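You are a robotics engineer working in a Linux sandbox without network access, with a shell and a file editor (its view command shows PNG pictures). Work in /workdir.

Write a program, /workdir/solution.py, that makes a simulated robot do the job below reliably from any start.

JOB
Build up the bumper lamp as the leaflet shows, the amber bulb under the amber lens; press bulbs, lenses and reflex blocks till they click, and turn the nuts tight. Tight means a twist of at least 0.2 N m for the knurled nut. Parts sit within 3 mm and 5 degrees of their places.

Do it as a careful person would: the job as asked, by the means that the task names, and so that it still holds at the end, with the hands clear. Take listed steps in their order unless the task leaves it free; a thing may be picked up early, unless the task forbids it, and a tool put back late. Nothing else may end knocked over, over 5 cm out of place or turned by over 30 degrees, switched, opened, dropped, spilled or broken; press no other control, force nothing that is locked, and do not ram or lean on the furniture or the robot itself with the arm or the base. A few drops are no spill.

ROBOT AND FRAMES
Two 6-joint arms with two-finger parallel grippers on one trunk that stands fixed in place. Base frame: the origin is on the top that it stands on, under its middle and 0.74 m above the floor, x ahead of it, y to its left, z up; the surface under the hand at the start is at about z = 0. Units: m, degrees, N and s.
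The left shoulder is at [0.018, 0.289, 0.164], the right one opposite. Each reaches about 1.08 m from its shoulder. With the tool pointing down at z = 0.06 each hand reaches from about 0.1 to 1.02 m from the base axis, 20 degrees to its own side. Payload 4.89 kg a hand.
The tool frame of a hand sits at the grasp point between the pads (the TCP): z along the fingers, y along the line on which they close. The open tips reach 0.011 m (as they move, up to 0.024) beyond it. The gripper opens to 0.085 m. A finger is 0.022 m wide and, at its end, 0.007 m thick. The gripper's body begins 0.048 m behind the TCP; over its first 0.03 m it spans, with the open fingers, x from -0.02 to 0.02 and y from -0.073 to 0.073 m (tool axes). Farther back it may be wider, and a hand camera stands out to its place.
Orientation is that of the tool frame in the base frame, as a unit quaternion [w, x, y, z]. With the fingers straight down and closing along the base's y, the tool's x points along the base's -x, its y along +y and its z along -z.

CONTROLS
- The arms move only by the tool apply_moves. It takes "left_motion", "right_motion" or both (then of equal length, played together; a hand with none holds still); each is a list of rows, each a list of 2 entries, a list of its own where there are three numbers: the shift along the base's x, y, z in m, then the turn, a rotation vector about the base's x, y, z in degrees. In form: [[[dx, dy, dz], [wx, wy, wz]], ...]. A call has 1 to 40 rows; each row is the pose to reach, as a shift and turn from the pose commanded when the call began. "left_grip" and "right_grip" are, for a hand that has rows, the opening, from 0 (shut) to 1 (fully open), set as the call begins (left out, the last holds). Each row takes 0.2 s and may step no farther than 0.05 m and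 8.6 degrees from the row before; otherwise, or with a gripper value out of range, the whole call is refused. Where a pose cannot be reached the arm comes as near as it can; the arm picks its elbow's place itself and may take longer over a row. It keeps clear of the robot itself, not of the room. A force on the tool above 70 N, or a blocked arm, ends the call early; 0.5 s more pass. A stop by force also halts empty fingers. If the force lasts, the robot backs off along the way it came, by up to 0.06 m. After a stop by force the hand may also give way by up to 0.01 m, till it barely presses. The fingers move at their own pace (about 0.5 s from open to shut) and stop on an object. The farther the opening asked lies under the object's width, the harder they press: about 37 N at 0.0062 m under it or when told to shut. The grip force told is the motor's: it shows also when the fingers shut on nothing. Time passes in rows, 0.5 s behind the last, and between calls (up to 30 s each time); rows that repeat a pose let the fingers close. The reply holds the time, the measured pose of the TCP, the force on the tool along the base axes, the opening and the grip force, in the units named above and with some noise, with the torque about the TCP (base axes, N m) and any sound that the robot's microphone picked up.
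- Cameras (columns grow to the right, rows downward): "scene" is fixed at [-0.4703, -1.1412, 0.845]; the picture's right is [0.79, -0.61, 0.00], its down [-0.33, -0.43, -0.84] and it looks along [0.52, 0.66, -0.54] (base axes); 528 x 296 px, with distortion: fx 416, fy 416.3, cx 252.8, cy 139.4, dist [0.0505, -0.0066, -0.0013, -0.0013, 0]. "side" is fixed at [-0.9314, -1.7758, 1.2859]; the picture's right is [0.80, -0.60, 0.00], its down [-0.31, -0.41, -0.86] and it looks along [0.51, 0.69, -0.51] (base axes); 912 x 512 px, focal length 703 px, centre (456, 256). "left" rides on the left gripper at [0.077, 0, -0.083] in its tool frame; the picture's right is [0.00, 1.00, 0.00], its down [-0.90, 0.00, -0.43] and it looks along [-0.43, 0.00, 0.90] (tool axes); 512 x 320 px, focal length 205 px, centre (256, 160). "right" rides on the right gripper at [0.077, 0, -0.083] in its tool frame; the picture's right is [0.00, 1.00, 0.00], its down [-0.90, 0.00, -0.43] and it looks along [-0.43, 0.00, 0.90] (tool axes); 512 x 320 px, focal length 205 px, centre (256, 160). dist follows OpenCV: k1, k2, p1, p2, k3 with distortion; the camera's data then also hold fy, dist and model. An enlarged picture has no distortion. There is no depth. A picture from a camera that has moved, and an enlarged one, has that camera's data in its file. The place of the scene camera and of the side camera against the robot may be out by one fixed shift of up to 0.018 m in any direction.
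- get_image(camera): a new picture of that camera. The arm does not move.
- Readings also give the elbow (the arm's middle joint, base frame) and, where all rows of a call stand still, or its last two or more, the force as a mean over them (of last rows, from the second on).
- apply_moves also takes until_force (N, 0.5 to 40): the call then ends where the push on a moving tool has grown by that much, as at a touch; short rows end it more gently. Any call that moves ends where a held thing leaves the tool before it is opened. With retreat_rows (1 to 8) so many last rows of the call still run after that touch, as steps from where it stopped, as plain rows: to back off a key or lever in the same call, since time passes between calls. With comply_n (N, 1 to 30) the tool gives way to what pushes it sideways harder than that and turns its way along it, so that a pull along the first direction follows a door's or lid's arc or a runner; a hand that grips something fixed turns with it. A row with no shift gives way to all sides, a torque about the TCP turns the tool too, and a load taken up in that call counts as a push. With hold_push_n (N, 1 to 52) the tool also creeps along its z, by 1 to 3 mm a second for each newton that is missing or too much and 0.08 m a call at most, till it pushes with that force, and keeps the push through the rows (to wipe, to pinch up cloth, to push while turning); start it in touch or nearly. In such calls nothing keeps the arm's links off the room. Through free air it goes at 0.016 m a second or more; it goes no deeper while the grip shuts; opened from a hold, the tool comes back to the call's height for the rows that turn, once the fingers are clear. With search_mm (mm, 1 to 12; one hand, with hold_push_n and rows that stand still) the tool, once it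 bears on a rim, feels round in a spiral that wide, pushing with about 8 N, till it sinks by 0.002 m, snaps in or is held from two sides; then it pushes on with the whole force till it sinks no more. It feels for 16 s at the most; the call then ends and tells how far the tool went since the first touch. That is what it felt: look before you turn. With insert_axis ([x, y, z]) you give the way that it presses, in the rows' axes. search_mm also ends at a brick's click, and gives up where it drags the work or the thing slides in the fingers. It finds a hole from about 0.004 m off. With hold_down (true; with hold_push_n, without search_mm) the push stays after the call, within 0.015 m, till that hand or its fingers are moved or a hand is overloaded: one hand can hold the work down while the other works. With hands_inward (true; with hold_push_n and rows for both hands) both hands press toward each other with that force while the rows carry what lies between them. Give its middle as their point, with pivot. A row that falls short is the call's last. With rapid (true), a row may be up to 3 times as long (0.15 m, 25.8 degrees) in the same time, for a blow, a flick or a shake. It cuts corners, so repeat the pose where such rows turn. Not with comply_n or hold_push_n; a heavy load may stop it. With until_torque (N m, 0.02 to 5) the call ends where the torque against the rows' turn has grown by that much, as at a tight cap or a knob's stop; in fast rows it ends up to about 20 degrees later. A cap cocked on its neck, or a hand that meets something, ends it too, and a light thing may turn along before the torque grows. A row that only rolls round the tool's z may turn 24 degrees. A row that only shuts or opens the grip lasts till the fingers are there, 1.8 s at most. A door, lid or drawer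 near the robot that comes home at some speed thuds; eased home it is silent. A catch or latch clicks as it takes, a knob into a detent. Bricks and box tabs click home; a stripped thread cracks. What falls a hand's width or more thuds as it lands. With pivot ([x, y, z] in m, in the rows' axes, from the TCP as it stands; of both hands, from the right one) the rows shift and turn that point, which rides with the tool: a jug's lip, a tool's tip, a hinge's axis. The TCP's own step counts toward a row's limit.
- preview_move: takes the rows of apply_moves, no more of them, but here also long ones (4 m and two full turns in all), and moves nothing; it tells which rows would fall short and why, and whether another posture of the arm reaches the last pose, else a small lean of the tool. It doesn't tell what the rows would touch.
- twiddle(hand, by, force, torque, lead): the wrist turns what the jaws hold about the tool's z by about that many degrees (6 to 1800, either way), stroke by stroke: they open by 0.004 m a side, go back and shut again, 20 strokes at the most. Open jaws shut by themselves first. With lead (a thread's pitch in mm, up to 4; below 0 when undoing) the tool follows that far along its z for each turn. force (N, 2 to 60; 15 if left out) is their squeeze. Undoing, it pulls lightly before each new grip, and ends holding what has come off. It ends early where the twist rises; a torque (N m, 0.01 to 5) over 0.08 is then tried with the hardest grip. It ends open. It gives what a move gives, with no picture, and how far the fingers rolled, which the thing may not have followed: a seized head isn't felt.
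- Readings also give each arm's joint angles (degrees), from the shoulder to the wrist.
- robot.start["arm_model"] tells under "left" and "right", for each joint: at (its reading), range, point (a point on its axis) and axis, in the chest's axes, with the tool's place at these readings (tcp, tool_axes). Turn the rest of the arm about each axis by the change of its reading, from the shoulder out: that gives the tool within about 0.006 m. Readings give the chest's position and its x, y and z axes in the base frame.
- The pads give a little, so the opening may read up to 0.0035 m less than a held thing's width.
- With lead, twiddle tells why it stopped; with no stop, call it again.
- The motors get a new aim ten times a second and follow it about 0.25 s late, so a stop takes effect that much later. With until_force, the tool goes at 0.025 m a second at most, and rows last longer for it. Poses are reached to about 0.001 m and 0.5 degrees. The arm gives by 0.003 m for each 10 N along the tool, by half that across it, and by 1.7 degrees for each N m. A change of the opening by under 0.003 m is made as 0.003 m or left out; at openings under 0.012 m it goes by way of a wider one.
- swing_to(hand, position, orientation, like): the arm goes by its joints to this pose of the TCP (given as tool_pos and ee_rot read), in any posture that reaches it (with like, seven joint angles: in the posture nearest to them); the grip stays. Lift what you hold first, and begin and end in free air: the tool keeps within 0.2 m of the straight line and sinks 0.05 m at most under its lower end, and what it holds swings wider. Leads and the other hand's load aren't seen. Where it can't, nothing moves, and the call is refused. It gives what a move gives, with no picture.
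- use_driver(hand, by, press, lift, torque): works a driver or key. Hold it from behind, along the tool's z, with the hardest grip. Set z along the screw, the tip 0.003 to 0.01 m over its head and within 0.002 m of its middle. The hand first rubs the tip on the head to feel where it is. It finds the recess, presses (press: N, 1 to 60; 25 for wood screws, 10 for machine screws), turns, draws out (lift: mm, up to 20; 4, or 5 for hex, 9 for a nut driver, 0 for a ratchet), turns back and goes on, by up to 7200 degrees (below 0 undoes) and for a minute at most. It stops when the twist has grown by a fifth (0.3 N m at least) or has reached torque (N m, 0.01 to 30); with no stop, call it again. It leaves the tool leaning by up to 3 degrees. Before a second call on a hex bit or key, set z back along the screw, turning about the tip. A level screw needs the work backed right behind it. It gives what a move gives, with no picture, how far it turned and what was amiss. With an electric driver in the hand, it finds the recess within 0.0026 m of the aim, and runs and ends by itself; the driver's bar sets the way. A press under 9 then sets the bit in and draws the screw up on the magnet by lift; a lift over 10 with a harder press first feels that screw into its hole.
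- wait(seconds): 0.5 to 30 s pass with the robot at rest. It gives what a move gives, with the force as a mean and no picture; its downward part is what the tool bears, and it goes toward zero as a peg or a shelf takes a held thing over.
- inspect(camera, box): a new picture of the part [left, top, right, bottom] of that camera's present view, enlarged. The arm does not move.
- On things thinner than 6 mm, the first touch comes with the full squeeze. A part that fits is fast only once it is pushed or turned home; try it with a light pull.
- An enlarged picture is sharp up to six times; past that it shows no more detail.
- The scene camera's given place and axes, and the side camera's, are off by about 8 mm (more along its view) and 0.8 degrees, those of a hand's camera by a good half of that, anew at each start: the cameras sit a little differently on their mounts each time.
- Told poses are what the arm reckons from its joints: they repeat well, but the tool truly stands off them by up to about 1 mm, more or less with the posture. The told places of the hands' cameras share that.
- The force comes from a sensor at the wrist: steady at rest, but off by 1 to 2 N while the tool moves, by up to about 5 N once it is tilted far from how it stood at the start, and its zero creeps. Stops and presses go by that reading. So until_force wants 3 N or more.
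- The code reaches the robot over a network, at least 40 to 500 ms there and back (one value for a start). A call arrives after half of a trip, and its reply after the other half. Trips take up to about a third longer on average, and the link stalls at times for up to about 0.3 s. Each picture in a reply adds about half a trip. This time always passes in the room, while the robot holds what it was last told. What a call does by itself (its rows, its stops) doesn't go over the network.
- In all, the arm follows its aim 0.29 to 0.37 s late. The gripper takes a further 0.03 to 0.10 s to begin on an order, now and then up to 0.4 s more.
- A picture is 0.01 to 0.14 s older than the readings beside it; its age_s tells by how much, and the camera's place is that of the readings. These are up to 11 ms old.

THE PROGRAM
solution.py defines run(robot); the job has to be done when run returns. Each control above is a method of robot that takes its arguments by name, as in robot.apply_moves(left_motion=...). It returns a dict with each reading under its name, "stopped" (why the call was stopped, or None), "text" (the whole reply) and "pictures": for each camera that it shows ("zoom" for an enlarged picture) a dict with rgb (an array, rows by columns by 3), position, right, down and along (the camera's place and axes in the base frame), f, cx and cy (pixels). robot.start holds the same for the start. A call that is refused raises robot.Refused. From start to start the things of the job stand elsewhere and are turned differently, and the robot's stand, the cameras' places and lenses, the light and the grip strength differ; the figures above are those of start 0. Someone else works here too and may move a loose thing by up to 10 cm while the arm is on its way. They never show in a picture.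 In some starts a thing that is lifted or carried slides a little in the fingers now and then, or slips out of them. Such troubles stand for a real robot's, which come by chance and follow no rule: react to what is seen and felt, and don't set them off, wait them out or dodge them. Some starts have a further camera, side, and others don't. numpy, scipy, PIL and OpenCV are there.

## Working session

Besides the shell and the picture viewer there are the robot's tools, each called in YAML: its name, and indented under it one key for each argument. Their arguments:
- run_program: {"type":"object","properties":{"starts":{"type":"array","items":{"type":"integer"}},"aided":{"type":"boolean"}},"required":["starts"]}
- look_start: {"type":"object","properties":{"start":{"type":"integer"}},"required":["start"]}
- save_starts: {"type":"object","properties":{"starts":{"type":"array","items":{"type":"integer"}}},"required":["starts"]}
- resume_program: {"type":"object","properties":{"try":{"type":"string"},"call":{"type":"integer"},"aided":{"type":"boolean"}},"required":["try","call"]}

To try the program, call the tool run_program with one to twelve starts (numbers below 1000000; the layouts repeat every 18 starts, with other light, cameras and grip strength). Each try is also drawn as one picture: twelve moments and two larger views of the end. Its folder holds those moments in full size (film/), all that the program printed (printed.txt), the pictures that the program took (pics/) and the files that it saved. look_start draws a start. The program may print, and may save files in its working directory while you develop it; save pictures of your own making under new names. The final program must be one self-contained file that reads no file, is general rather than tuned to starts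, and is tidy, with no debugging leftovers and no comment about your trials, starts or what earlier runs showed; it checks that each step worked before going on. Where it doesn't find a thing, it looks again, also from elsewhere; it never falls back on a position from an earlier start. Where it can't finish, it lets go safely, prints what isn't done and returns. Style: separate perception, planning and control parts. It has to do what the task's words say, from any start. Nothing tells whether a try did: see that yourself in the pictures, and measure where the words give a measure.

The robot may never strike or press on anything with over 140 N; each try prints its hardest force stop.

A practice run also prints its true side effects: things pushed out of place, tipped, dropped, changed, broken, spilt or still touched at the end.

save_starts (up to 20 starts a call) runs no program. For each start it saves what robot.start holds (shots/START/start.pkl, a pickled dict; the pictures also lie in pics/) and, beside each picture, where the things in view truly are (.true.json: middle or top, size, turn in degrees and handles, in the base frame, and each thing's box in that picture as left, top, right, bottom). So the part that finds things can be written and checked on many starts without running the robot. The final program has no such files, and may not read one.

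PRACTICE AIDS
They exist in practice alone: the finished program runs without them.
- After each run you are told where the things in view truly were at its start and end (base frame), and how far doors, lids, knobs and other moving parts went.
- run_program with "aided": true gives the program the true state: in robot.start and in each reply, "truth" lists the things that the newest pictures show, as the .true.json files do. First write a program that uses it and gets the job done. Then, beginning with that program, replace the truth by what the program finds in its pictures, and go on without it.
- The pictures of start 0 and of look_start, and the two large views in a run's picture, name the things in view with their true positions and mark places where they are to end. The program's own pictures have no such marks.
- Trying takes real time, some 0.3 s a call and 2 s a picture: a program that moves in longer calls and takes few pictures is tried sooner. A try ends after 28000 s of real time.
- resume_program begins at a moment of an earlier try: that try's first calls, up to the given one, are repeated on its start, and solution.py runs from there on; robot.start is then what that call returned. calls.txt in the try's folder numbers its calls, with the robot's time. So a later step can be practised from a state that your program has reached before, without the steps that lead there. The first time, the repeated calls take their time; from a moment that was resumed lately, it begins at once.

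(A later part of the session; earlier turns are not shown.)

```bash
cd /workdir; cat src/20_picture.py src/25_edges.py
```

```text
# ======================================================================================
# Perception: pictures
# ======================================================================================

WIDE_SIZE = np.array([512, 320])
CAMERA_MOUNT = pose(Rotation.from_euler("xyz", [-25.5, 0, 90], degrees=True).as_matrix(), [0.0768, 0, -0.0836])


def behind_solids(points, eye, solids, slack):
    """Which points are hidden from the eye by convex solids that are shrunk by slack."""
    hidden = np.zeros(len(points), bool)
    for planes in solids:
        slope = (eye - points) @ planes[:, :3].T
        slope[np.abs(slope) < 1e-12] = 1e-12
        cross = -(points @ planes[:, :3].T + planes[:, 3] + slack) / slope
        enter = np.where(slope < 0, cross, 0).max(axis=1).clip(0)
        leave = np.where(slope > 0, cross, 1).min(axis=1).clip(None, 1)
        hidden |= enter < leave
    return hidden


@functools.cache
def finger_solids(opening):
    """The gripper as convex pieces in the tool frame, for an opening in millimetres."""
    tip, half, hand = fingertip(opening * MM) / MM, opening / 2, Shape()
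    for side in (-1, 1):
        hand.solid(corners([11, 3.8, 20], [0, side * (half + 3.8), tip - 20]))
        hand.solid(np.r_[corners([19.5, 9, 7], [0, side * (half + 6), tip - 46]),
                         corners([14, 8, 8], [0, side * (half + 26), tip - 50]),
                         corners([19.5, 30, 8], [0, side * 36, -85])])
    return hand.solid(corners([20, 40, 30], [0, 0, -78])).solids


class View:
    """What a hand's camera can see from one posture of the robot."""

    def __init__(self, camera, focal, tool, opening, rods):
        self.pose, self.f, self.tool, self.opening, self.rods = camera, focal, tool, opening, rods
        self.size, self.centre = WIDE_SIZE, WIDE_SIZE / 2 - 0.5

    @property
    def eye(self):
        return self.pose[:3, 3]

    def project(self, points):
        local = (points - self.eye) @ self.pose[:3, :3]
        return local[..., :2] / np.maximum(local[..., 2:], 1e-3) * self.f + self.centre

    def rays(self, pixels):
        flat = (np.asarray(pixels, float) - self.centre) / self.f
        return np.concatenate([flat, np.ones_like(flat[..., :1])], axis=-1) @ self.pose[:3, :3].T

    def on_level(self, pixels, height):
        rays = self.rays(pixels)
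        return self.eye + rays * (height - self.eye[2]) / rays[..., 2:]

    def scale(self, point):
        """Pixels for each metre at that point."""
        return self.f / ((point - self.eye) @ self.pose[:3, 2])

    def shows(self, points, others=()):
        """Which points are in the picture and hidden neither by the robot nor by other things."""
        pixels = self.project(points)
        seen = np.all((pixels >= 2) & (pixels <= self.size - 3), axis=1)
        seen &= (points - self.eye) @ self.pose[:3, 2] > 0.01
        into = inverse(self.tool)
        fingers = finger_solids(round(self.opening / MM))
        seen[seen] = ~behind_solids(carry(into, points[seen]), carry(into, self.eye), fingers, -0.0012)
        for thing in others:
            outline = self.project(thing.corners(0.002))
            near = seen & np.all((pixels >= outline.min(axis=0)) & (pixels <= outline.max(axis=0)), axis=1)
            if near.any():
                into = inverse(thing.pose)
                seen[near] = ~behind_solids(carry(into, points[near]), carry(into, self.eye),
                                            thing.kind.shape.solids, -0.0001)
        if seen.any():
            seen[seen] = self._past_rods(points[seen] - self.eye)
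        return seen

    def _past_rods(self, sights):
        starts, ends, radii = self.rods
        counts = (np.linalg.norm(ends - starts, axis=1) / radii * 1.5).astype(int) + 2
        beads = np.concatenate([np.linspace(*rod) for rod in zip(starts, ends, counts)]) - self.eye
        ahead = beads @ self.pose[:3, 2] > 0
        beads, radii = beads[ahead], np.repeat(radii, counts)[ahead]
        length, along = np.sum(sights * sights, axis=1)[:, None], sights @ beads.T
        t = np.clip(along / length, 0, 1)
        return np.all(np.sum(beads * beads, axis=1) - 2 * t * along + t * t * length > radii ** 2, axis=1)


class Picture(View):
    """A picture from a hand's camera. The camera's told place is corrected by the fix."""

    def __init__(self, data, fix, hand, tool, opening, rods):
        axes = Rotation.from_matrix(np.c_[data["right"], data["down"], data["along"]]).as_matrix()
        self.told = pose(axes, data["position"])
        super().__init__(self.told @ fix, data["f"], tool, opening, rods)
        self.hand, self.rgb = hand, np.asarray(data["rgb"])
        self.size, self.centre = np.array(self.rgb.shape[1::-1]), np.array([data["cx"], data["cy"]]) - 0.5
        self.smooth = cv2.GaussianBlur(self.rgb.astype(np.float32), (0, 0), 0.8)

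    def pixels(self, stride=1):
        return np.stack(np.meshgrid(*(np.arange(stride // 2, n, stride) for n in self.size)), axis=-1)

    def covered(self, things, margin=0.0):
        """The pixels that the things' boxes cover."""
        mask = np.zeros(self.rgb.shape[:2], np.uint8)
        for thing in things:
            for at, half in thing.boxes():
                points = carry(at, corners(half + margin))
                if np.any((points - self.eye) @ self.pose[:3, 2] > 0.01):
                    hull = cv2.convexHull(self.project(points).clip(-2e4, 2e4).round().astype(np.int32))
                    cv2.fillConvexPoly(mask, hull, 1)
        return mask > 0

    def open_pixels(self, within=None, level=0.0):
        """The pixels that look past the robot at a level (None: at the hand's distance), and into a box if given."""
        grid = self.pixels(4)
        points = (self.eye + 0.13 * self.rays(grid) if level is None else self.on_level(grid, level)).reshape(-1, 3)
        seen = self.shows(points) & (box_distance(points, within) < 0 if within else True)
        seen = cv2.erode(seen.reshape(grid.shape[:2]).astype(np.uint8), np.ones((3, 3), np.uint8))
        return cv2.resize(seen, tuple(self.size.tolist()), interpolation=cv2.INTER_NEAREST) > 0

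    def colours(self, bench):
        """Masks by colour, judged against the shade of the pixels that mostly show the bench."""
        u, v = np.moveaxis(self.pixels() / 256 - [1, 0.6], -1, 0).astype(np.float32)
        terms, light = np.stack([np.ones_like(u), u, v, u * u, u * v, v * v], axis=-1), np.log(self.smooth + 2)
        picked = bench[::4, ::4] if bench[::4, ::4].sum() > 100 else np.ones_like(bench[::4, ::4])
        some_terms, some_light = terms[::4, ::4][picked], light[::4, ::4][picked]
        miss = some_light - np.percentile(some_light, 55, axis=0)
        for width in (0.2, 0.12, 0.08):
            plain = np.abs(miss).max(axis=1) <= max(width, np.percentile(np.abs(miss).max(axis=1), 10))
            rows = some_terms[plain]
            shade = np.linalg.solve(rows.T @ rows + np.diag([0, 3, 3, 10, 10, 10]), rows.T @ some_light[plain])
            miss = some_light - some_terms @ shade
        hue, strength, value = cv2.split(cv2.cvtColor(np.exp(light - terms @ shade).astype(np.float32),
                                                      cv2.COLOR_RGB2HSV))
        plain, strong = strength < 0.25, (strength > 0.55) & (value > 0.25)
        return {"red": strong & ((hue < 10) | (hue > 345)),
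                "amber": strong & (hue > 14) & (hue < 33) & (value > 0.7),
                "brass": strong & (hue > 35) & (hue < 52),
                "brown": ~plain & (strength < 0.6) & (hue > 25) & (hue < 36),
                "blue": strong & (hue > 195) & (hue < 235),
                "white": plain & (value > 1.2),
                "grey": plain & ((value < 0.7) | (value > 1.25)),
                "dark": plain & (value < 0.7),
                "black": (strength < 0.4) & (value < 0.42),
                "odd": (strength > 0.35) | (value < 0.62) | (value > 1.22)}


# ======================================================================================
# Perception: fitting a model's edges to pictures
# ======================================================================================

def edge_points(shape, at, picture, count):
    """Evenly spread points on the edges that face the camera: (points, image normals pointing in, tones)."""
    start, end, first, second, inward, tone = shape.edges.transpose(1, 0, 2)
    eye = carry(inverse(at), picture.eye)
    fronts = [np.sum((eye - start) * normal, axis=1) > 0 for normal in (first, second)]
    shown = np.nonzero((fronts[0] != fronts[1]) | (shape.creases & fronts[0]))[0]
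    run = picture.project(carry(at, end[shown])) - picture.project(carry(at, start[shown]))
    if len(shown) == 0:
        return np.zeros((0, 3)), np.zeros((0, 2)), np.zeros((0, 3))
    lengths = np.linalg.norm(run, axis=1)
    total = np.cumsum(lengths)
    marks = (np.arange(count) + 0.5) / count * total[-1]
    index = np.searchsorted(total, marks)
    edge, t = shown[index], 1 - (total[index] - marks) / lengths[index]
    local = start[edge] + t[:, None] * (end - start)[edge]
    points = carry(at, local)
    normals = unit(run[index]) @ [[0, 1], [-1, 0]]
    inside = picture.project(carry(at, local + 1e-4 * inward[edge])) - picture.project(points)
    normals *= np.where(np.sum(inside * normals, axis=1) < 0, -1, 1)[:, None]
    keep = ~behind_solids(local, eye, shape.solids, 0.00015)
    return points[keep], normals[keep], tone[edge][keep]


def hue_apart(slopes, colours, brightness):
    """Colour slopes (..., 3) in which mere shading, even of a coloured face, comes out grey."""
    shading = slopes.mean(axis=-1, keepdims=True)
    return shading + (slopes * colours.mean(axis=-1, keepdims=True) - colours * shading) / (1.5 * brightness + 20)


def contrast(slopes, tones):
    """How strongly colour slopes (..., 3) speak for edges of those tones."""
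    return np.where(np.any(tones != 0, axis=-1), np.sum(slopes * tones, axis=-1),
                    0.7 * np.sqrt(np.mean(slopes ** 2, axis=-1)))


def look_up(image, pixels, border=cv2.BORDER_CONSTANT):
    flat = pixels.reshape(len(pixels), -1, 2).astype(np.float32)
    found = cv2.remap(image, flat, None, cv2.INTER_LINEAR, borderMode=border)
    return found.reshape(pixels.shape[:-1] + image.shape[2:])


def edge_offsets(picture, pixels, normals, tones, reach):
    """How far along each normal the picture's edge lies (pixels), and how clear it is (0 to 1)."""
    steps = np.arange(-int(reach) - 3, int(reach) + 4)
    across = normals @ [[0, 1], [-1, 0]]
    grid = (pixels[:, None, None] + steps[:, None, None] * normals[:, None, None]
            + np.array([-2, 0, 2])[:, None] * across[:, None, None])
    profile = look_up(picture.smooth, grid, cv2.BORDER_REPLICATE).mean(axis=2)
    slopes = hue_apart((profile[:, 2:] - profile[:, :-2]) / 2, profile[:, 1:-1], profile.mean(axis=(1, 2), keepdims=True))
    strength = contrast(slopes, tones[:, None])
    before, middle, after = strength[:, :-2], strength[:, 1:-1], strength[:, 2:]
    peaks = np.where((middle >= before) & (middle > after), np.clip(middle, 0, None), 0)
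    best = np.argmax(peaks ** 0.7 * np.exp(-(steps[2:-2] / (reach + 1)) ** 2), axis=1)
    rows = np.arange(len(pixels))
    b, m, a = before[rows, best], middle[rows, best], after[rows, best]
    fine = np.clip(0.5 * (a - b) / np.maximum(2 * m - a - b, 1e-6), -0.5, 0.5)
    peak = peaks[rows, best]
    return steps[2:-2][best] + fine, peak ** 2 / (peak ** 2 + 2.0 ** 2)


@dataclass
class Fit:
    """A fitted pose, the share of the visible edges that the pictures bear out, and how sure it is."""
    pose: np.ndarray
    score: float = 0.0
    seen: float = 0.0
    spread: np.ndarray = field(default_factory=lambda: np.eye(6))


def fit_edges(shape, start, pictures, freedom, reach=3 * MM, others=(), frame=np.eye(3), looseness=0.4 * MM):
    """Moves a model from its start until its edges lie on the pictures' edges.

    freedom tells how far the pose may be off: three shifts and three turns along the frame's axes.
    Where there are several pictures, each may be off on its own by about the looseness.
    """
    axes = np.kron(np.eye(2), frame)
    size, count = 6 + 2 * len(pictures), 240
    prior = np.eye(size) / (looseness if len(pictures) > 1 else 1e-6) ** 2
    prior[:6, :6] = axes @ np.diag(1 / np.square(freedom)) @ axes.T
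    at, slips, fit = start, np.zeros((len(pictures), 2)), Fit(start)
    for span in np.r_[np.geomspace(reach, 0.5 * MM, 7), 0.4 * MM, 0.4 * MM]:
        rows, misses, weights, scales = [], [], [], []
        for k, picture in enumerate(pictures):
            points, normals, tones = edge_points(shape, at, picture, count)
            seen = picture.shows(points, others)
            if not seen.any():
                continue
            points, normals, tones = points[seen], normals[seen], tones[seen]
            scale, pixels = picture.scale(points)[:, None], picture.project(points)
            typical = float(np.median(scale))
            offsets, clear = edge_offsets(picture, pixels + slips[k] * typical, normals, tones,
                                          max(2.0, span * typical))
            lean = -np.sum(normals * (pixels - picture.centre), axis=1) / picture.f
            pull = np.c_[normals, lean] @ picture.pose[:3, :3].T * scale
            row = np.zeros((len(points), size))
            row[:, :6] = np.c_[pull, np.radians(np.cross(points - at[:3, 3], pull))]
            row[:, 6 + 2 * k:8 + 2 * k] = normals * typical
            rows.append(row), misses.append(offsets), weights.append(clear)
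            scales.append(np.full(len(points), typical))
        if sum(map(len, rows)) < 12:
            return Fit(start)
        rows, misses, weights, scales = map(np.concatenate, (rows, misses, weights, scales))
        moved, change = np.r_[step_between(start, at), slips.ravel()], np.zeros(size)
        for narrowing in (1, 0.6, 0.4, 0.4):
            width = np.maximum(0.7, narrowing * span * scales)
            trust = weights / (1 + ((misses - rows @ change) / width) ** 2) ** 2 / (4 * width ** 2)
            normal = rows.T @ (rows * trust[:, None]) + prior
            change = np.linalg.solve(normal, rows.T @ (trust * misses) - prior @ moved)
        at, slips = nudge(at, change[:6]), slips + change[6:].reshape(-1, 2)
        close = np.abs(misses - rows @ change) < np.maximum(1.0, 0.3 * MM * scales)
        fit = Fit(at, float(np.mean(weights * close)), len(rows) / count, np.linalg.inv(normal)[:6, :6])
    return fit


def scan_edges(shape, poses, shifts, pictures, masks, keep=1, count=90):
    """Tries every pose at every shift and returns those with the best colour slopes under their edges."""
    scores, counts = np.zeros((2, len(poses), len(shifts)))
    for picture, mask in zip(pictures, masks):
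        scale = picture.f / np.linalg.norm(poses[0][:3, 3] - picture.eye)
        blur = max(0.8, 0.6 * np.linalg.norm(shifts[1]) * scale)
        image = cv2.GaussianBlur(picture.smooth, (0, 0), blur)
        slopes = [hue_apart(slope, image, image.mean(axis=2, keepdims=True)) for slope in np.gradient(image, axis=(1, 0))]
        slopes, mask = np.concatenate(slopes, axis=2) * blur, mask.astype(np.float32)
        for k, at in enumerate(poses):
            points, normals, tones = edge_points(shape, at, picture, count)
            if len(points) == 0:
                continue
            pixels = picture.project(points[:, None] + shifts)
            found, weights = look_up(slopes, pixels), look_up(mask, pixels)
            across = found[..., :3] * normals[:, None, :1] + found[..., 3:] * normals[:, None, 1:]
            strength = contrast(across, tones[:, None])
            scores[k] += np.sum(weights * strength / (np.abs(strength) + 6), axis=0)
            counts[k] += weights.sum(axis=0)
    scores /= counts + 0.3 * count * np.sqrt(len(pictures))
    return [shift(shifts[np.argmax(scores[k])]) @ poses[k] for k in np.argsort(-scores.max(axis=1))[:keep]]
```

```bash
cd /workdir; cat src/30_find.py src/40_kin.py
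```

```text
# ======================================================================================
# Perception: finding things
# ======================================================================================

MAP_CELL = 0.004
MAP_POINTS = np.stack(np.meshgrid(np.arange(-0.12, 0.8, MAP_CELL), np.arange(-1.1, 1.1, MAP_CELL), 0.0,
                                  indexing="ij"), axis=-1)[:, :, 0]
ON_BENCH = [0.004, 0.004, 0.001, 0.3, 0.3, 5]


def best_fit(fits):
    return max(fits, key=lambda fit: fit.score * min(1, 2 * fit.seen))


class Survey:
    """Wide pictures of the bench, from which large things are found and small ones are spotted."""

    def __init__(self, pictures, bench):
        self.pictures, self.on_bench = pictures, box_distance(MAP_POINTS, bench) < 0
        self.open = [picture.open_pixels() for picture in pictures]
        self.bench = [picture.open_pixels(bench) for picture in pictures]
        self.colours = [picture.colours(mask) for picture, mask in zip(pictures, self.bench)]

    def colour_map(self, colour, height, masks, known, margin):
        """For each cell of the map: the share of the pictures that show that colour there."""
        votes, weights = np.zeros((2,) + MAP_POINTS.shape[:2], np.float32)
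        points = MAP_POINTS + height * Z
        for picture, mask, colours in zip(self.pictures, masks, self.colours):
            pixels, free = picture.project(points), mask & ~picture.covered(known, margin)
            weight = (picture.eye[2] / np.linalg.norm(points - picture.eye, axis=-1)) ** 4
            votes += weight * look_up((colours[colour] & free).astype(np.float32), pixels)
            weights += weight * look_up(free.astype(np.float32), pixels)
        return votes / (weights + 0.01)

    def likely_poses(self, kind, known, count=3):
        """Where the kind's footprint best matches its colour on the map."""
        rest = kind.rests[0]
        votes = self.colour_map(kind.colour, (rest[2, 3] + kind.half[2]) / 2, self.open, known, 0.002) * self.on_bench
        reach = int(np.hypot(*kind.half[:2]) / MAP_CELL) + 6
        matches = []
        for yaw in kind.yaws:
            inside = np.zeros((2 * reach + 1,) * 2, np.uint8)
            for at, half in Thing(kind, turn(Z, yaw)).boxes():
                outline = carry(at, corners(half))[:, 1::-1] / MAP_CELL + reach
                cv2.fillConvexPoly(inside, cv2.convexHull(outline.round().astype(np.int32)), 1)
            around = cv2.dilate(inside, np.ones((9, 9), np.uint8)) - inside
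            match = cv2.filter2D(votes, -1, inside / inside.sum() - 0.7 * around / around.sum(),
                                 borderType=cv2.BORDER_CONSTANT)
            cell = np.unravel_index(np.argmax(match), match.shape)
            matches.append((match[cell], shift(MAP_POINTS[cell]) @ turn(Z, yaw) @ rest))
        return [at for match, at in sorted(matches, key=lambda m: -m[0])[:count] if match > 0.15]

    def find(self, kind, known, freedom=ON_BENCH):
        """The best fit of a large thing, or None."""
        masks = [mask & ~picture.covered(known) for picture, mask in zip(self.pictures, self.open)]
        if kind is LEAFLET:
            poses = [shift(0.55, y, 0) @ turn(Z, yaw) for y in (-0.27, 0, 0.27) for yaw in range(-120, -59, 4)]
            starts = self._scan(kind, poses, level_grid(0.19, 0.012), masks, 3)
        else:
            starts = [self._scan(kind, [at], level_grid(0.02 + kind.half[2] / 3, 0.004), masks, 1)[0]
                      for at in self.likely_poses(kind, known)]
        fits = [fit_edges(kind.shape, at, self.showing(at), freedom, 8 * MM, known, looseness=3 * MM) for at in starts]
        return best_fit(fits) if fits else None

    def showing(self, at):
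        """The pictures that are nearest to a pose."""
        return sorted(self.pictures, key=lambda p: angle_between(at[:3, 3] - p.eye, p.pose[:3, 2] - Z))[:4]

    def _scan(self, kind, poses, shifts, masks, keep):
        chosen = self.showing(poses[len(poses) // 2])
        return scan_edges(kind.shape, poses, shifts, chosen, [masks[self.pictures.index(p)] for p in chosen], keep)

    def spots(self, known):
        """Places where something small and not yet known lies, the clearest first."""
        votes = ndimage.grey_opening(self.colour_map("odd", 0.012, self.bench, known, 0.004), 3)
        votes = cv2.GaussianBlur(votes, (0, 0), 2)
        peaks = (votes == ndimage.maximum_filter(votes, 9)) & (votes > 0.12)
        return list(MAP_POINTS[peaks][np.argsort(-votes[peaks])] + 0.012 * Z)


def camera_fix(pictures, housing):
    """How a camera truly sits on its mount, and the housing's pose, from pictures of the housing."""
    def expected(picture, guess):
        return picture.pose @ inverse(picture.told @ from_step(guess[:6])) @ nudge(housing, guess[6:])

    def misses(guess):
        seen = [np.linalg.solve(np.linalg.cholesky(fit.spread + posture), step_between(expected(p, guess), fit.pose))
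                for p, fit in zip(pictures, fits) if fit.score > 0.35]
        return np.concatenate(seen + [guess / prior])

    posture = np.diag(np.square([0.25 * MM] * 3 + [0.06] * 3))
    prior = np.array([0.006] * 3 + [1] * 3 + [0.02, 0.02, 0.002, 0.2, 0.2, 3])
    poses = [housing @ turn(Z, yaw) for yaw in (-1.5, 0, 1.5)]
    starts = [scan_edges(HOUSING.shape, poses, level_grid(0.02, 0.0015), [p], [p.open_pixels()], count=200)[0]
              for p in pictures]
    guess = np.zeros(12)
    for reach in (3 * MM, 1 * MM):
        fits = [fit_edges(HOUSING.shape, at, [p], [0.005] * 3 + [1] * 3, reach) for at, p in zip(starts, pictures)]
        guess = least_squares(misses, guess, x_scale=prior, loss="soft_l1").x
        starts = [expected(picture, guess) for picture in pictures]
    agreeing = [fit.score > 0.35 and gap_between(fit.pose, at)[0] < 1.5 * MM for fit, at in zip(fits, starts)]
    return from_step(guess[:6]), nudge(housing, guess[6:]), sum(agreeing)


def strip_colours(pictures, housing):
    """The colours of the three strips that mark the bays, in the bays' order."""
    shades = []
    for x in BAYS:
        points = carry(housing, (rectangle(15, 2, STRIP_PLACE[1], (x, STRIP_PLACE[0]))) * MM)
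        seen = [look_up(p.smooth, p.project(points))[p.shows(points, [Thing(HOUSING, shift(-MM * Z) @ housing)])]
                for p in pictures]
        shades.append(np.median(np.concatenate(seen), axis=0))
    red, green, blue = np.transpose(shades)
    white = np.argmax(blue / red)
    amber = np.argmax(np.where(np.arange(3) == white, 0, green / red))
    return ["white" if k == white else "amber" if k == amber else "red" for k in range(3)]


def colour_share(thing, picture, mask, others=()):
    """How much of the thing's inner part the picture shows in a mask's colour."""
    points = carry(thing.pose, np.random.default_rng(0).uniform(-0.65, 0.65, (150, 3)) * thing.kind.half)
    points = points[picture.shows(points, others)]
    return float(np.mean(look_up(mask.astype(np.float32), picture.project(points)))) if len(points) else 0.0


def laid_flat(kind, at):
    """A pose with its lean taken out, as if the part lay alone on the bench at the origin."""
    up = at[2, :3]
    if kind in BULBS or (kind is NUT and abs(up[2]) < 0.7):
        side, height = unit(up * [1, 1, 0] + 1e-6 * X), kind.half[0]
    else:
        side = np.eye(3)[np.argmax(np.abs(up))] * np.sign(up)
        height = np.abs(side) @ kind.half
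    level = Rotation.align_vectors([Z], [at[:3, :3] @ side])[0].as_matrix()
    return pose(level @ at[:3, :3], height * Z)


def settled_fit(kind, start, pictures, others):
    """Fits a part that lies at rest: flat on the bench if the pictures agree with that, else leaning."""
    def flat_fit(at):
        rest = laid_flat(kind, at)
        place = pictures[-1].on_level(pictures[-1].project(at[:3, 3]), rest[2, 3]) * [1, 1, 0]
        frame = np.c_[unit(np.cross(rest[:3, 2], Z)), rest[:3, 2], Z] if kind in BULBS else np.eye(3)
        freedom = [0.004, 0.004, 0.0005, 0.3, 8 if kind in BULBS else 0.3, 8]
        return fit_edges(kind.shape, shift(place) @ rest, pictures, freedom, 3 * MM, others, frame)

    def free_fit(at):
        return fit_edges(kind.shape, at, pictures, [0.002, 0.002, 0.002, 8, 8, 5], 3 * MM, others)

    if kind is BEZEL:
        return free_fit(start)
    flat = flat_fit(start)
    if kind in BULBS:
        flat = best_fit([flat] + [flat_fit(flat.pose @ turn(Z, roll)) for roll in range(30, 180, 30)])
    if flat.score > 0.9:
        return flat
    free = free_fit(flat.pose)
    if gap_between(start, laid_flat(kind, start))[1] > 1 or start[2, 3] > flat.pose[2, 3] + 0.002:
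        free = best_fit([free, free_fit(start)])
    if free.score > flat.score + 0.05:
        flat = best_fit([flat, flat_fit(free.pose)])
    return free if free.score > flat.score + (0.05 if kind in BULBS else 0.2) else flat


def recognise(picture, spot, kinds, known, bench):
    """What an enlarged picture shows near a spot: (likeness, thing, fit) for each likely kind, the best first."""
    free = picture.open_pixels() & ~picture.covered(known)
    colours = picture.colours(free & picture.open_pixels(bench))
    scale, found = picture.scale(spot), []
    near = np.linalg.norm(picture.pixels() - picture.project(spot), axis=-1) < 0.045 * scale
    for kind in kinds:
        mask = colours[kind.colour] & free
        least = np.prod(np.sort(kind.half)[:2]) * scale ** 2
        if np.sum(mask & near) < least:
            continue
        dense = cv2.GaussianBlur(cv2.resize(mask.astype(np.float32), None, fx=0.25, fy=0.25), (0, 0),
                                 0.25 * np.mean(kind.half) * scale) * near[::4, ::4]
        pixel = 4 * np.array(np.unravel_index(np.argmax(dense), dense.shape)[::-1]) + 1.5
        poses = [shift(picture.on_level(pixel, rest[2, 3]) * [1, 1, 0]) @ turn(Z, yaw) @ rest
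                 for rest in kind.rests for yaw in kind.yaws]
        starts = scan_edges(kind.shape, poses, level_grid(0.014, 0.002), [picture], [free], 2 if kind in BULBS else 4, 70)
        fit = best_fit([settled_fit(kind, at, [picture], known) for at in starts])
        thing = Thing(kind, fit.pose)
        share = colour_share(thing, picture, mask, known)
        found.append((fit.score * min(1, 2 * fit.seen) * min(1, share / 0.4), thing, fit))
    return sorted(found, key=lambda f: -f[0])


def held_fit(kind, expected, picture):
    """Fits a part between the pads, where it may have slid; that it has also turned needs clear proof."""
    axes, mask, roll = picture.tool[:3, :3], picture.open_pixels(level=None), 0.0
    if kind in BULBS and abs(axes[:, 1] @ expected[:3, 2]) < 0.5:
        across = unit(np.cross(axes[:, 1], expected[:3, 2]))
        axes, roll = np.c_[across, axes[:, 1], np.cross(across, axes[:, 1])], 4.0
    shifts = level_grid(0.0105, 0.0015)[:, [0, 2, 1]] @ axes.T

    def fitted(angles, give, turning):
        poses = [nudge(expected, np.r_[0, 0, 0, angle * axes[:, 1]]) for angle in angles]
        starts = [expected] + scan_edges(kind.shape, poses, shifts, [picture], [mask], keep=2)
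        freedom = [0.003, 0.0007, 0.003, give, turning, give + roll]
        return best_fit([fit_edges(kind.shape, at, [picture], freedom, 2 * MM, frame=axes) for at in starts])

    slid, turned = fitted([0], 0.3, 0.1), fitted(range(-24, 25, 4), 1, 5)
    return turned if turned.score > slid.score + 0.12 else slid


def face_points(thing, end, stride=0.0002):
    """A grid on the middle of a part's top (end 1) or bottom (end -1); its rows run the longer way."""
    half = thing.kind.half
    x, y = np.meshgrid(*(np.arange(-0.65 * h, 0.65 * h, stride) for h in half[:2]))
    grid = np.stack([x, y, np.full_like(x, end * half[2])], axis=-1)
    return carry(thing.pose, grid if half[0] > half[1] else grid.transpose(1, 0, 2))


def ripple(picture, thing, end):
    """How strongly a face shows the ribs of a lens's top or the prisms of a reflex block's top."""
    stride = 0.0002
    shade = np.log(look_up(picture.smooth, picture.project(face_points(thing, end, stride))).mean(axis=2) + 5)
    profile = shade.mean(axis=0)
    profile = (profile - ndimage.gaussian_filter1d(profile, 12)) * np.hanning(len(profile))
    turns = np.arange(len(profile)) * stride / (thing.kind.pattern * np.array([[0.97], [1], [1.03]]))
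    return float(np.abs(np.exp(2j * np.pi * turns) @ profile).max() * 4 / len(profile))


# ======================================================================================
# Planning: the arms and what is in their way
# ======================================================================================

FULL_OPENING = 0.085
PAD_HALF_WIDTH = 0.011
PAD_LENGTH = 0.0375


def fingertip(opening):
    """How far the fingertips stand beyond the TCP; the fingers swing on links as they close."""
    return np.sqrt(0.0575 ** 2 - (opening / 2 - 0.0055) ** 2) - 0.033


def hand_balls(opening):
    """Balls (x, y, z, radius) in the tool frame that make up the gripper and its camera."""
    tip, half = fingertip(opening), opening / 2
    balls = []
    for side in (-1, 1):
        for x, back in itertools.product((-0.0075, 0, 0.0075), np.linspace(0.0035, 0.036, 6)):
            balls.append([x, side * (half + 0.0037), tip - back, 0.0037])
        knuckle = np.array([half + 0.008, tip - 0.044])
        corner = np.array([half + 0.026, tip - 0.050])
        driver = np.array([0.063, -0.068 - 0.24 * opening])
        for a, b, x in ((knuckle, np.array([0.013, -0.077]), 0.012), (corner, driver, 0.007)):
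            for t, s in itertools.product(np.linspace(0, 1, 4), (-1, 1)):
                y, z = a + t * (b - a)
                balls.append([s * x, side * y, z, 0.0085])
    balls += [[0, y, z, 0.021] for y in (-0.02, 0, 0.02) for z in (-0.069, -0.09)]
    balls += [[0, 0, z, 0.04] for z in (-0.12, -0.145)]
    balls += [[0.084, 0, -0.1, 0.021], [0.06, 0, -0.113, 0.012]]
    balls += [[-0.044, y, z, 0.017] for y in (-0.008, 0.008) for z in (-0.096, -0.112)]
    return np.array(balls)


class Chain:
    """Kinematics of one arm. The right arm is the mirror image of the left one."""

    SHOULDER_SIDE, ELBOW_SIDE, WRIST_SIDE = 0.138, 0.007, 0.134
    UPPER, FORE, WRIST, TOOL = 0.425, 0.392, 0.1, 0.242

    def __init__(self, model, chest):
        self.base = np.add(model["point"][0], chest)
        self.mirror = np.array([1.0, np.sign(self.base[1]), 1.0])
        self.low, self.high = np.delete(np.array(model["range"]), 2, axis=0).T

    def _frames(self, joints):
        q = np.radians(np.atleast_2d(joints)).T[:, :, None]
        ahead = np.cos(q[0]) * X - np.sin(q[0]) * Y
        side = np.sin(q[0]) * X + np.cos(q[0]) * Y
        elbow = self.UPPER * (ahead * np.sin(q[1]) + Z * np.cos(q[1]))
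        wrist = elbow + self.FORE * (ahead * np.sin(q[1] + q[2]) + Z * np.cos(q[1] + q[2]))
        pitch = q[1] + q[2] - q[3]
        link = ahead * np.cos(pitch) - Z * np.sin(pitch)
        z = -(Z * np.cos(pitch) + ahead * np.sin(pitch)) * np.sin(q[4]) - side * np.cos(q[4])
        x = -link * np.cos(q[5]) + np.cross(z, link) * np.sin(q[5])
        centre = wrist - self.WRIST_SIDE * side + self.WRIST * link
        return side, elbow, wrist, link, centre, x, z

    def tool(self, joints):
        """Tool poses for rows of six joint angles."""
        *_, centre, x, z = self._frames(joints)
        out = np.tile(np.eye(4), (len(x), 1, 1))
        out[:, :3, 0], out[:, :3, 2] = x * self.mirror, z * self.mirror
        out[:, :3, 1] = np.cross(out[:, :3, 2], out[:, :3, 0])
        out[:, :3, 3] = (centre + self.TOOL * z) * self.mirror + self.base
        return out

    def joints(self, tools, spare=4.0):
        """Joint angles (elbow up, wrist not flipped) for tool poses; NaN where there are none."""
        tools = np.reshape(tools, (-1, 4, 4))
        x, z = tools[:, :3, 0] * self.mirror, tools[:, :3, 2] * self.mirror
        centre = (tools[:, :3, 3] - self.base) * self.mirror - self.TOOL * z

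        def dot(a, b):
            return np.sum(a * b, axis=1)

        with np.errstate(invalid="ignore"):
            out = np.sqrt(centre[:, 0] ** 2 + centre[:, 1] ** 2 - self.WRIST_SIDE ** 2)
            q1 = -np.arctan2(centre[:, 1], centre[:, 0]) - np.arctan2(self.WRIST_SIDE, out)
            ahead = np.cos(q1)[:, None] * X - np.sin(q1)[:, None] * Y
            side = np.sin(q1)[:, None] * X + np.cos(q1)[:, None] * Y
            q5 = np.arccos(-dot(z, side))
            pitch = np.arctan2(-dot(z, ahead), -z[:, 2])
            link = ahead * np.cos(pitch)[:, None] - Z * np.sin(pitch)[:, None]
            q6 = np.arctan2(dot(x, np.cross(z, link)), -dot(x, link))
            u, v = out - self.WRIST * np.cos(pitch), centre[:, 2] + self.WRIST * np.sin(pitch)
            q3 = np.arccos((u * u + v * v - self.UPPER ** 2 - self.FORE ** 2) / (2 * self.UPPER * self.FORE))
            q2 = np.arctan2(u, v) - np.arctan2(self.FORE * np.sin(q3), self.UPPER + self.FORE * np.cos(q3))
            q = np.degrees(np.c_[q1, q2, q3, q2 + q3 - pitch, q5, q6])
            fine = np.all((q > self.low + spare) & (q < self.high - spare), axis=1)
            fine &= (q[:, 2] > 18) & (q[:, 4] > 20) & (q[:, 4] < 160) & (out > 0.05)
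        q[~fine] = np.nan
        return q

    def rods(self, joints):
        """The arm's links as rods with round ends: (starts, ends, radii), from the foot out."""
        side, elbow, wrist, link, centre, _, z = self._frames(joints)
        hub, bend = np.zeros_like(side), wrist - self.WRIST_SIDE * side
        rods = [(hub - 0.15 * Z, hub - 0.14 * Z, 0.078),
                (hub - 0.12 * Z, hub + 0.025 * Z, 0.064),
                (hub, hub - 0.16 * side, 0.064),
                (hub - self.SHOULDER_SIDE * side, elbow - self.SHOULDER_SIDE * side, 0.056),
                (elbow - 0.02 * side, elbow - 0.16 * side, 0.062),
                (elbow - self.ELBOW_SIDE * side, wrist - self.ELBOW_SIDE * side, 0.044),
                (wrist + 0.015 * side, bend, 0.044),
                (bend - 0.02 * link, centre, 0.044),
                (centre - 0.02 * z, centre + 0.08 * z, 0.044)]
        starts, ends, radii = zip(*rods)
        return (np.stack(starts, 1) * self.mirror + self.base,
                np.stack(ends, 1) * self.mirror + self.base, np.array(radii))


def rod_distance(points, starts, ends, radii):
    """Distances (..., point, rod) from points (..., point, 3) to rods (..., rod, 3)."""
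    along = (ends - starts)[..., None, :, :]
    offset = points[..., :, None, :] - starts[..., None, :, :]
    t = np.clip(np.sum(offset * along, -1) / np.sum(along * along, -1), 0, 1)
    return np.linalg.norm(offset - t[..., None] * along, axis=-1) - radii


def box_distance(points, box):
    """Signed distances from points to a box given as (pose, half sizes)."""
    beyond = np.abs((points - box[0][:3, 3]) @ box[0][:3, :3]) - box[1]
    return np.linalg.norm(np.maximum(beyond, 0), axis=-1) + np.minimum(beyond.max(axis=-1), 0)
```

```bash
cd /workdir; cat src/45_space.py src/50_world.py src/55_grasp.py
```

```text
MAST_RODS = (np.array([[0, 0, 0.0], [0, 0, 0.1], [-0.075, 0, 0.085]]),
             np.array([[0, 0, 0.03], [-0.2, 0, 1.0], [0.055, 0, 0.085]]), np.array([0.055, 0.026, 0.036]))
FREE_GAP = 0.012


def hand_rods(tool):
    """A generous outline of a gripper, for the other arm to avoid."""
    starts = carry(tool, [[0, 0, -0.14], [0, -0.05, -0.05], [0, -0.035, 0], [-0.04, 0, -0.1]])
    ends = carry(tool, [[0, 0, -0.07], [0, 0.05, -0.05], [0, 0.035, 0], [0.085, 0, -0.1]])
    return starts, ends, np.array([0.042, 0.035, 0.028, 0.028])


class Space:
    """Where one arm may go while the other stands still."""

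    def __init__(self, chain, other_chain, other_joints, boxes):
        self.chain, self.boxes = chain, list(boxes)
        starts, ends, radii = other_chain.rods(other_joints)
        hand = hand_rods(other_chain.tool(other_joints)[0])
        self.rods = (np.r_[starts[0], hand[0], MAST_RODS[0]], np.r_[ends[0], hand[1], MAST_RODS[1]],
                     np.r_[radii + 0.02, hand[2] + 0.03, MAST_RODS[2] + 0.008])

    def gaps(self, joints, balls):
        """For rows of joint angles: the least room to things, and the least room to the robot."""
        joints = np.atleast_2d(joints)
        tools = self.chain.tool(joints)
        hand = np.einsum("nij,bj->nbi", tools[:, :3, :3], balls[:, :3]) + tools[:, None, :3, 3]
        starts, ends, radii = self.chain.rods(joints)
        counts = (0, 0, 3, 8, 3, 8, 4, 3, 3)
        link = np.repeat(np.arange(len(counts)), counts)
        t = np.concatenate([np.linspace(0, 1, n) for n in counts])[:, None]
        points = np.concatenate([hand, starts[:, link] * (1 - t) + ends[:, link] * t], axis=1)
        size = np.r_[balls[:, 3], radii[link]]
        padded = size + np.r_[np.zeros(len(balls)), np.full(len(link), 0.012)]

        lowest = points[..., 2] - padded
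        things = lowest.min(axis=1)
        for box in self.boxes:
            reach = np.abs(box[0][:3, :3]) @ box[1]
            near = lowest < box[0][2, 3] + reach[2] + 0.04
            for axis in (0, 1):
                near &= np.abs(points[..., axis] - box[0][axis, 3]) < reach[axis] + padded + 0.04
            rows, cols = np.nonzero(near)
            np.minimum.at(things, rows, box_distance(points[rows, cols], box) - padded[cols])

        robot = (rod_distance(points, *self.rods).min(axis=2) - size).min(axis=1)
        far_end = np.r_[np.ones(len(balls), bool), link >= 7]
        own = rod_distance(points[:, far_end], starts[:, :4], ends[:, :4], radii[:4]).min(axis=2)
        fore = rod_distance(hand, starts[:, 5:6], ends[:, 5:6], radii[5:6])[..., 0] - balls[:, 3]
        own = np.minimum((own - size[far_end]).min(axis=1), fore.min(axis=1))
        return things, np.minimum(robot, own - 0.026)

    def room(self, tools, balls):
        """Like gaps, for tool poses; far below zero where the arm cannot reach them."""
        joints = self.chain.joints(tools)
        fine = ~np.isnan(joints[:, 0])
        things, robot = np.full((2, len(joints)), -1.0)
        if fine.any():
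            things[fine], robot[fine] = self.gaps(joints[fine], balls)
        return things, robot

    def route(self, start, goal, balls):
        """Joint angles to pass on a free way from start to goal, or None."""
        things, robot = self.gaps([start, goal], balls)
        need = np.minimum(FREE_GAP, things - 0.002), np.minimum(0.01, robot - 0.003)

        def free(a, b):
            way = np.linspace(a, b, int(np.max(np.abs(b - a) / [1.2, 1.2, 1.5, 3, 3, 5])) + 2)
            tcp = self.chain.tool(np.r_[[start, goal], way])[:, :3, 3]
            away = np.linalg.norm(tcp[2:, None] - tcp[:2], axis=2)
            for gap, least, full in zip(self.gaps(way, balls), need, (FREE_GAP, 0.01)):
                if np.any(gap < np.minimum(full, (least + 0.1 * away).min(axis=1))):
                    return False
            return True

        def above(joints, height):
            return self.chain.joints(raised(self.chain.tool(joints)[0], height))[0]

        if free(start, goal):
            return [start, goal]
        for up, down in sorted(itertools.product((0, 0.04, 0.09, 0.16), repeat=2), key=sum)[1:]:
            way = [start, above(start, up), above(goal, down), goal]
            if not np.isnan(way).any() and all(free(a, b) for a, b in zip(way, way[1:])):
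                return way
        return self._searched_route(start, goal, balls, free)

    def _searched_route(self, start, goal, balls, free):
        """Grows a tree of free moves from each end until the two meet."""
        chance = np.random.default_rng(0)
        trees = [[[start]], [[goal]]]
        low = np.maximum(self.chain.low + 5, [np.minimum(start, goal)[0] - 25, -35, 50, 30, 45, -170])
        high = np.minimum(self.chain.high - 5, [np.maximum(start, goal)[0] + 25, 45, 145, 150, 135, 170])

        def nearest(tree, joints):
            return min(tree, key=lambda way: np.sum(np.abs(way[-1] - joints) * [3, 3, 3, 1, 1, 0.3]))

        for k in range(500):
            way = nearest(trees[k % 2], sample := chance.uniform(low, high))
            joints = way[-1] + (sample - way[-1]) * chance.uniform(0.15, 1)
            if self.chain.tool(joints)[0, 2, 2] > -0.4 or not free(way[-1], joints):
                continue
            trees[k % 2].append(way + [joints])
            rest = nearest(trees[1 - k % 2], joints)
            if free(joints, rest[-1]):
                way = way + [joints] + rest[::-1]
                return shortened(way if k % 2 == 0 else way[::-1], free)
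        return None


def shortened(way, free):
    out, here = [way[0]], 0
    while here < len(way) - 1:
        here = next(k for k in range(len(way) - 1, here, -1) if k == here + 1 or free(way[here], way[k]))
        out.append(way[here])
    return out


class World:
    """What is known of the work station."""

    def __init__(self):
        self.things = []
        self.housing, self.bay_colours = None, []
        self.unexplored = [(shift(0.62, 0, 0.135), np.array([0.24, 1.2, 0.135])),
                           (shift(0.3, 0, 0), np.array([0.5, 1.2, 0.06]))]

    def bench(self):
        """The bench top as a box; the housing is bolted to its middle."""
        if self.housing is None:
            return shift(0.3, 0, 0), np.array([0.32, 0.55, 0.1])
        return self.housing.pose @ shift(0, -0.075, 0), np.array([0.79, 0.385, 0.1])

    def boxes(self, without=()):
        """Everything to keep clear of: the wall, the tall stock along it and the things."""
        wall = shift(0.66, 0, 0) @ turn(Z, 90) if self.housing is None else self.housing.pose @ shift(0, -0.46, 0)
        fixed = [(wall @ shift(0, -0.1, 0), np.array([1.2, 0.1, 0.62])), (wall, np.array([1.2, 0.082, 0.21]))]
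        return fixed + self.unexplored + [box for thing in self.others(*without) for box in thing.boxes()]

    def others(self, *things):
        return [thing for thing in self.things if thing not in things]

    def loose(self, kind):
        return [thing for thing in self.things if thing.kind is kind and not thing.fitted]

    def small_kinds(self):
        """The kinds of small parts that may still lie about."""
        return [kind for kind in KIT if kind is not BEZEL and (self.loose(kind) or kind in self.missing())]

    def add(self, thing):
        """Notes a part that was found. If there is one too many of its kind, the nearest one has moved."""
        if thing.kind not in self.missing():
            self.things.remove(min(self.loose(thing.kind), key=lambda old: np.linalg.norm(old.at - thing.at)))
        self.things.append(thing)

    def missing(self):
        return [kind for kind, count in KIT.items() if sum(thing.kind is kind for thing in self.things) < count]


def viewpoint(point, distance, yaw, pitch):
    """The tool pose whose camera sees a point from that far, looking along yaw and pitch from straight down."""
    tool = tool_at([0, 0, 0], yaw, 17.5 - pitch)
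    camera = tool @ CAMERA_MOUNT @ turn(X, 8)
    return shift(point - distance * camera[:3, 2] - camera[:3, 3]) @ tool


# ======================================================================================
# Planning: grasps, and setting a part down on the way to take it anew
# ======================================================================================

FINGER_PLAY, HOVER = 0.006, 0.05
SLANTS = [quarter + slant for quarter in (0, 90, 180, 270) for slant in (0, 20, 35, 40, 45, 50, 55, 70)]


@dataclass(eq=False)
class Grasp:
    """The tool's pose in the part's frame, the width between the pads, and how poor the hold is."""
    tool: np.ndarray
    width: float
    cost: float = 0.0

    @property
    def from_top(self):
        return self.tool[2, 2] < -0.96


@dataclass(eq=False)
class Seat:
    """A place in the housing, x along it in millimetres, and the kind of part that goes there."""
    kind: Kind
    x: float

    def poses(self, housing):
        """The part's poses when it is home; they differ by the part's symmetry."""
        home = housing @ shift(self.x * MM, 0, FITTINGS[self.kind].height * MM)
        return [home @ turn(Z, yaw) for yaw in range(0, 360, 30 if self.kind is NUT else 180)]

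    def goals(self, housing):
        """Where the hand may let go of the part, each pose with its cost."""
        return [(raised(home, short * MM), 0.3 * k) for home in self.poses(housing)
                for k, short in enumerate(FITTINGS[self.kind].let_go)]


@dataclass
class Leg:
    """One carry: an arm takes the part by a grasp to a place, which is its seat or a spot on the bench."""
    arm: "Arm"
    grasp: Grasp
    place: np.ndarray
    final: bool
    cost: float


def both_ways(tips, approach, closing, width, cost=0.0):
    """The two grasps that bring the fingertips' middle to a point."""
    return [Grasp(pose(np.c_[np.cross(y, approach), y, approach], tips - fingertip(width) * approach), width, cost)
            for y in (closing, -closing)]


def bulb_grasps(thing):
    """By the glass, with the pads upright as the bulb lies and the fingers leaning towards its dome."""
    up = thing.pose[2, :3] * [1, 1, 0]
    up = unit(up) if np.linalg.norm(up) > 0.3 else X
    grasps = []
    for slant in (-55, -45, -35, -20, 0, 20, 35, 40, 45, 50, 55, 60, 70, 90):
        sin, cos = np.sin(np.radians(slant)), np.cos(np.radians(slant))
        tips = np.clip(PAD_HALF_WIDTH * abs(sin) - 0.0082, -0.006, 0.001) * up
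        grasps += both_ways(tips + (0.0075 - 0.003 * sin) * Z, -sin * Z - cos * up, np.cross(Z, up), 0.02)
        grasps += both_ways(tips, sin * np.cross(Z, up) - cos * up, Z, 0.042, 5)
    return grasps


def nut_grasps(thing):
    up = thing.pose[2, :3] * [1, 1, 0]
    grasps = []
    for across in [unit(up)] if np.linalg.norm(up) > 0.5 else ring(1, 0, 12):
        for slant in (0, 20, 40, 45, 50, 90):
            sin, cos = np.sin(np.radians(slant)), np.cos(np.radians(slant))
            tips = (PAD_HALF_WIDTH * sin - 0.004) * cos * Z
            grasps += both_ways(tips, sin * -across - cos * Z, np.cross(Z, across), 0.0255, slant / 40)
    return grasps


def bezel_grasps():
    """Across the frame or else by one rail; so far from the middle that the camera sees the window's end."""
    across = [both_ways(np.array([x, 0, -0.003]), -Z, Y, 0.058, (x / 0.04) ** 2) for x in (0.035, 0.06, 0.09)]
    rails = [both_ways(np.array([0.035, y, -0.003]), -Z, Y, 0.0065, 3) for y in (-0.0257, 0.0257)]
    outward = [grasp for pair in across + rails for grasp in pair if grasp.tool[0, 0] > 0]
    return outward + [Grasp(turn(Z, 180) @ grasp.tool, grasp.width, grasp.cost) for grasp in outward]


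def grasps_for(thing):
    kind = thing.kind
    if kind in BULBS:
        return bulb_grasps(thing)
    if kind is NUT:
        return nut_grasps(thing)
    if kind is BEZEL:
        return bezel_grasps()
    grasps = []
    for closing, width in zip(np.eye(3), 2 * kind.half):
        for slant in SLANTS:
            approach = turn(closing, slant)[:3, :3] @ np.roll(closing, 1)
            grasps += both_ways(np.zeros(3), approach, closing, width, 0.3 * bool(slant % 90))
    if kind is REFLECTOR:
        grasps += both_ways(-0.0015 * Z, -Z, Y, 0.035, -0.3)
    if kind is BLOCK:
        grasps += [grasp for x in (-0.005, 0.005) for grasp in both_ways(x * X + 0.001 * Z, -Z, Y, 0.0432)]
    return grasps


def load_balls(kind, grasp):
    """Balls in the tool frame that make up a held part."""
    radius, points = 0.003, []
    for at, half in kind.boxes:
        ticks = [np.linspace(radius - h, h - radius, int(2 * h / 0.02) + 2) for h in half]
        points.append(carry(inverse(grasp.tool) @ at, list(itertools.product(*ticks))))
    return np.pad(np.concatenate(points), ((0, 0), (0, 1)), constant_values=radius)


def low_camera(tools):
    """The cost of taking a part with the camera on the hand's low side, from where it judges poorly."""
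    return 3 * np.clip(-tools[..., 2, 0], 0, 1)


class Planner:
    """Finds the cheapest chains of carries that bring a part to its seat."""

    EXTRA_CARRY, DEAR_CARRY = 8.0, 14.0

    def __init__(self, rig):
        self.rig, self.world = rig, rig.world

    def costs(self, thing, places, grasps, least=0.004):
        """How awkward each (arm, place, grasp) is; infinite where it cannot be done."""
        tools = np.array(places)[:, None] @ [grasp.tool for grasp in grasps]
        widths = np.array([grasp.width for grasp in grasps])
        lean = np.degrees(np.arccos(np.clip(-tools[..., 2, 2], -1, 1)))
        usable = (lean < 62) & (np.abs(tools[..., 2, 1]) < 0.3)
        costs = np.tile(np.where(usable, (lean / 45) ** 2 + [grasp.cost for grasp in grasps], np.inf), (2, 1, 1))
        for arm, table in zip(self.rig.arms, costs):
            space = self.rig.space(arm, [thing])
            for width, height in itertools.product(np.unique(widths), (0.003, HOVER)):
                balls = hand_balls(width + 2 * FINGER_PLAY)
                balls[balls[:, 3] > 0.005, 3] += 0.003
                chosen = np.isfinite(table) & (widths == width)
                things, robot = space.room(shift(height * Z) @ tools[chosen], balls)
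                table[chosen] += np.where((things > 0) & (robot > least),
                                          20 * np.exp(-things / 0.002) + 4 * np.exp(-robot / 0.005), np.inf)
            table += 1.5 * np.linalg.norm(tools[..., :2, 3] - arm.chain.base[:2], axis=-1) ** 2
        return costs

    def spots(self, thing, count):
        """Roomy places on the bench: towards the housing, between the arms, and beside the part."""
        grid = MAP_POINTS[::5, ::5].reshape(-1, 3) + 0.005 * Z
        grid = grid[box_distance(grid, self.world.bench()) < -0.06]
        room = np.min([box_distance(grid, box) for box in self.world.boxes([thing])], axis=0)
        room -= np.hypot(*thing.kind.half[:2])
        feet = np.min([np.linalg.norm(grid[:, :2] - arm.chain.base[:2], axis=1) for arm in self.rig.arms], axis=0)
        feet = np.minimum(feet, np.linalg.norm(grid[:, :2], axis=1) + 0.1)
        merit = np.where(room > 0.015, 8 * np.minimum(room, 0.07) + 3 * np.minimum(feet, 0.3), -np.inf)
        housing, between = self.world.housing.at, np.array([0.3, 0, 0])
        spots = []
        for anchor in ((thing.at + housing) / 2, between, thing.at, between, housing)[:count]:
            if np.isfinite(merit.max()):
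                spots.append(grid[np.argmax(merit - 1.5 * np.linalg.norm(grid - anchor, axis=1))] * [1, 1, 0])
                merit[np.linalg.norm(grid - spots[-1], axis=1) < 0.1] = -np.inf
        return spots

    def stops(self, thing, count):
        """Poses in which the part can be left on the bench."""
        kind, rests = thing.kind, [laid_flat(thing.kind, thing.pose)]
        if kind not in BULBS and rests[0][2, 2] < 0.9:
            rests.append(shift(kind.half[2] * Z))
            if rests[0][2, 2] < -0.9:
                rests += [rest @ turn(Z, flip) for rest in kind.rests[1:3] for flip in (0, 180)]
        return [shift(spot) @ turn(Z, yaw) @ rest
                for spot in self.spots(thing, count) for rest in rests for yaw in range(0, 360, 30)]

    def fits_there(self, arm, thing, place, grasp):
        return np.isfinite(self.costs(thing, [place], [grasp])[self.rig.arms.index(arm)]).all()

    def top_touches(self, thing, grasps):
        """(arm, tool pose) for those of the grasps that can be had on a part in its seat, the best first."""
        costs = self.costs(thing, [thing.pose], grasps)[:, 0]
        costs += [[2.0 * (arm is not self.rig.working)] for arm in self.rig.arms]
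        return [(self.rig.arms[a], thing.pose @ grasps[g].tool)
                for a, g in sorted(zip(*np.nonzero(np.isfinite(costs))), key=lambda index: costs[index])]

    def legs(self, thing, seat, held=None, by_bench=False):
        """First carries towards the seat, the best first. held is the arm and the grasp that hold the part."""
        seats = seat.goals(self.world.housing.pose)
        grasps = grasps_for(thing) + ([held[1]] if held else [])
        tools = np.array([grasp.tool for grasp in grasps])
        places, extra = map(list, zip(*seats))
        seating = self.costs(thing, places, grasps) + np.array(extra)[:, None]
        seating[..., [not (grasp.from_top or thing.kind in BULBS) for grasp in grasps]] = np.inf
        if held:
            first = np.full((2, 1, len(grasps)), np.inf)
            first[self.rig.arms.index(held[0]), 0, -1] = 0
            seating[..., -1] += np.inf if by_bench else 0
        else:
            first = self.costs(thing, [thing.pose], grasps, -0.025) + low_camera(thing.pose @ tools)
        onward = seating
        for count, enough in ((2, self.DEAR_CARRY), (5, np.inf)):
            if (first + onward).min() < enough or not (stops := self.stops(thing, count)):
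                break
            there = self.costs(thing, stops, grasps)
            taking = there + low_camera(np.array(stops)[:, None] @ tools)
            leaving = there + np.linalg.norm(np.array(stops)[:, :3, 3] - thing.at, axis=1)[:, None] + self.EXTRA_CARRY
            places, onward = places[:len(seats)] + stops, seating
            for _ in range(3):
                rest = (taking + onward.min(axis=1, keepdims=True)).min(axis=(0, 2))
                onward = np.concatenate([seating, leaving + rest[:, None]], axis=1)
        best, totals = onward.argmin(axis=1), (first + onward).min(axis=1)
        legs = [Leg(self.rig.arms[a], grasps[g], places[best[a, g]], best[a, g] < len(seats), totals[a, g])
                for a, g in zip(*np.nonzero(np.isfinite(totals)))]
        return sorted(legs, key=lambda leg: leg.cost)
```

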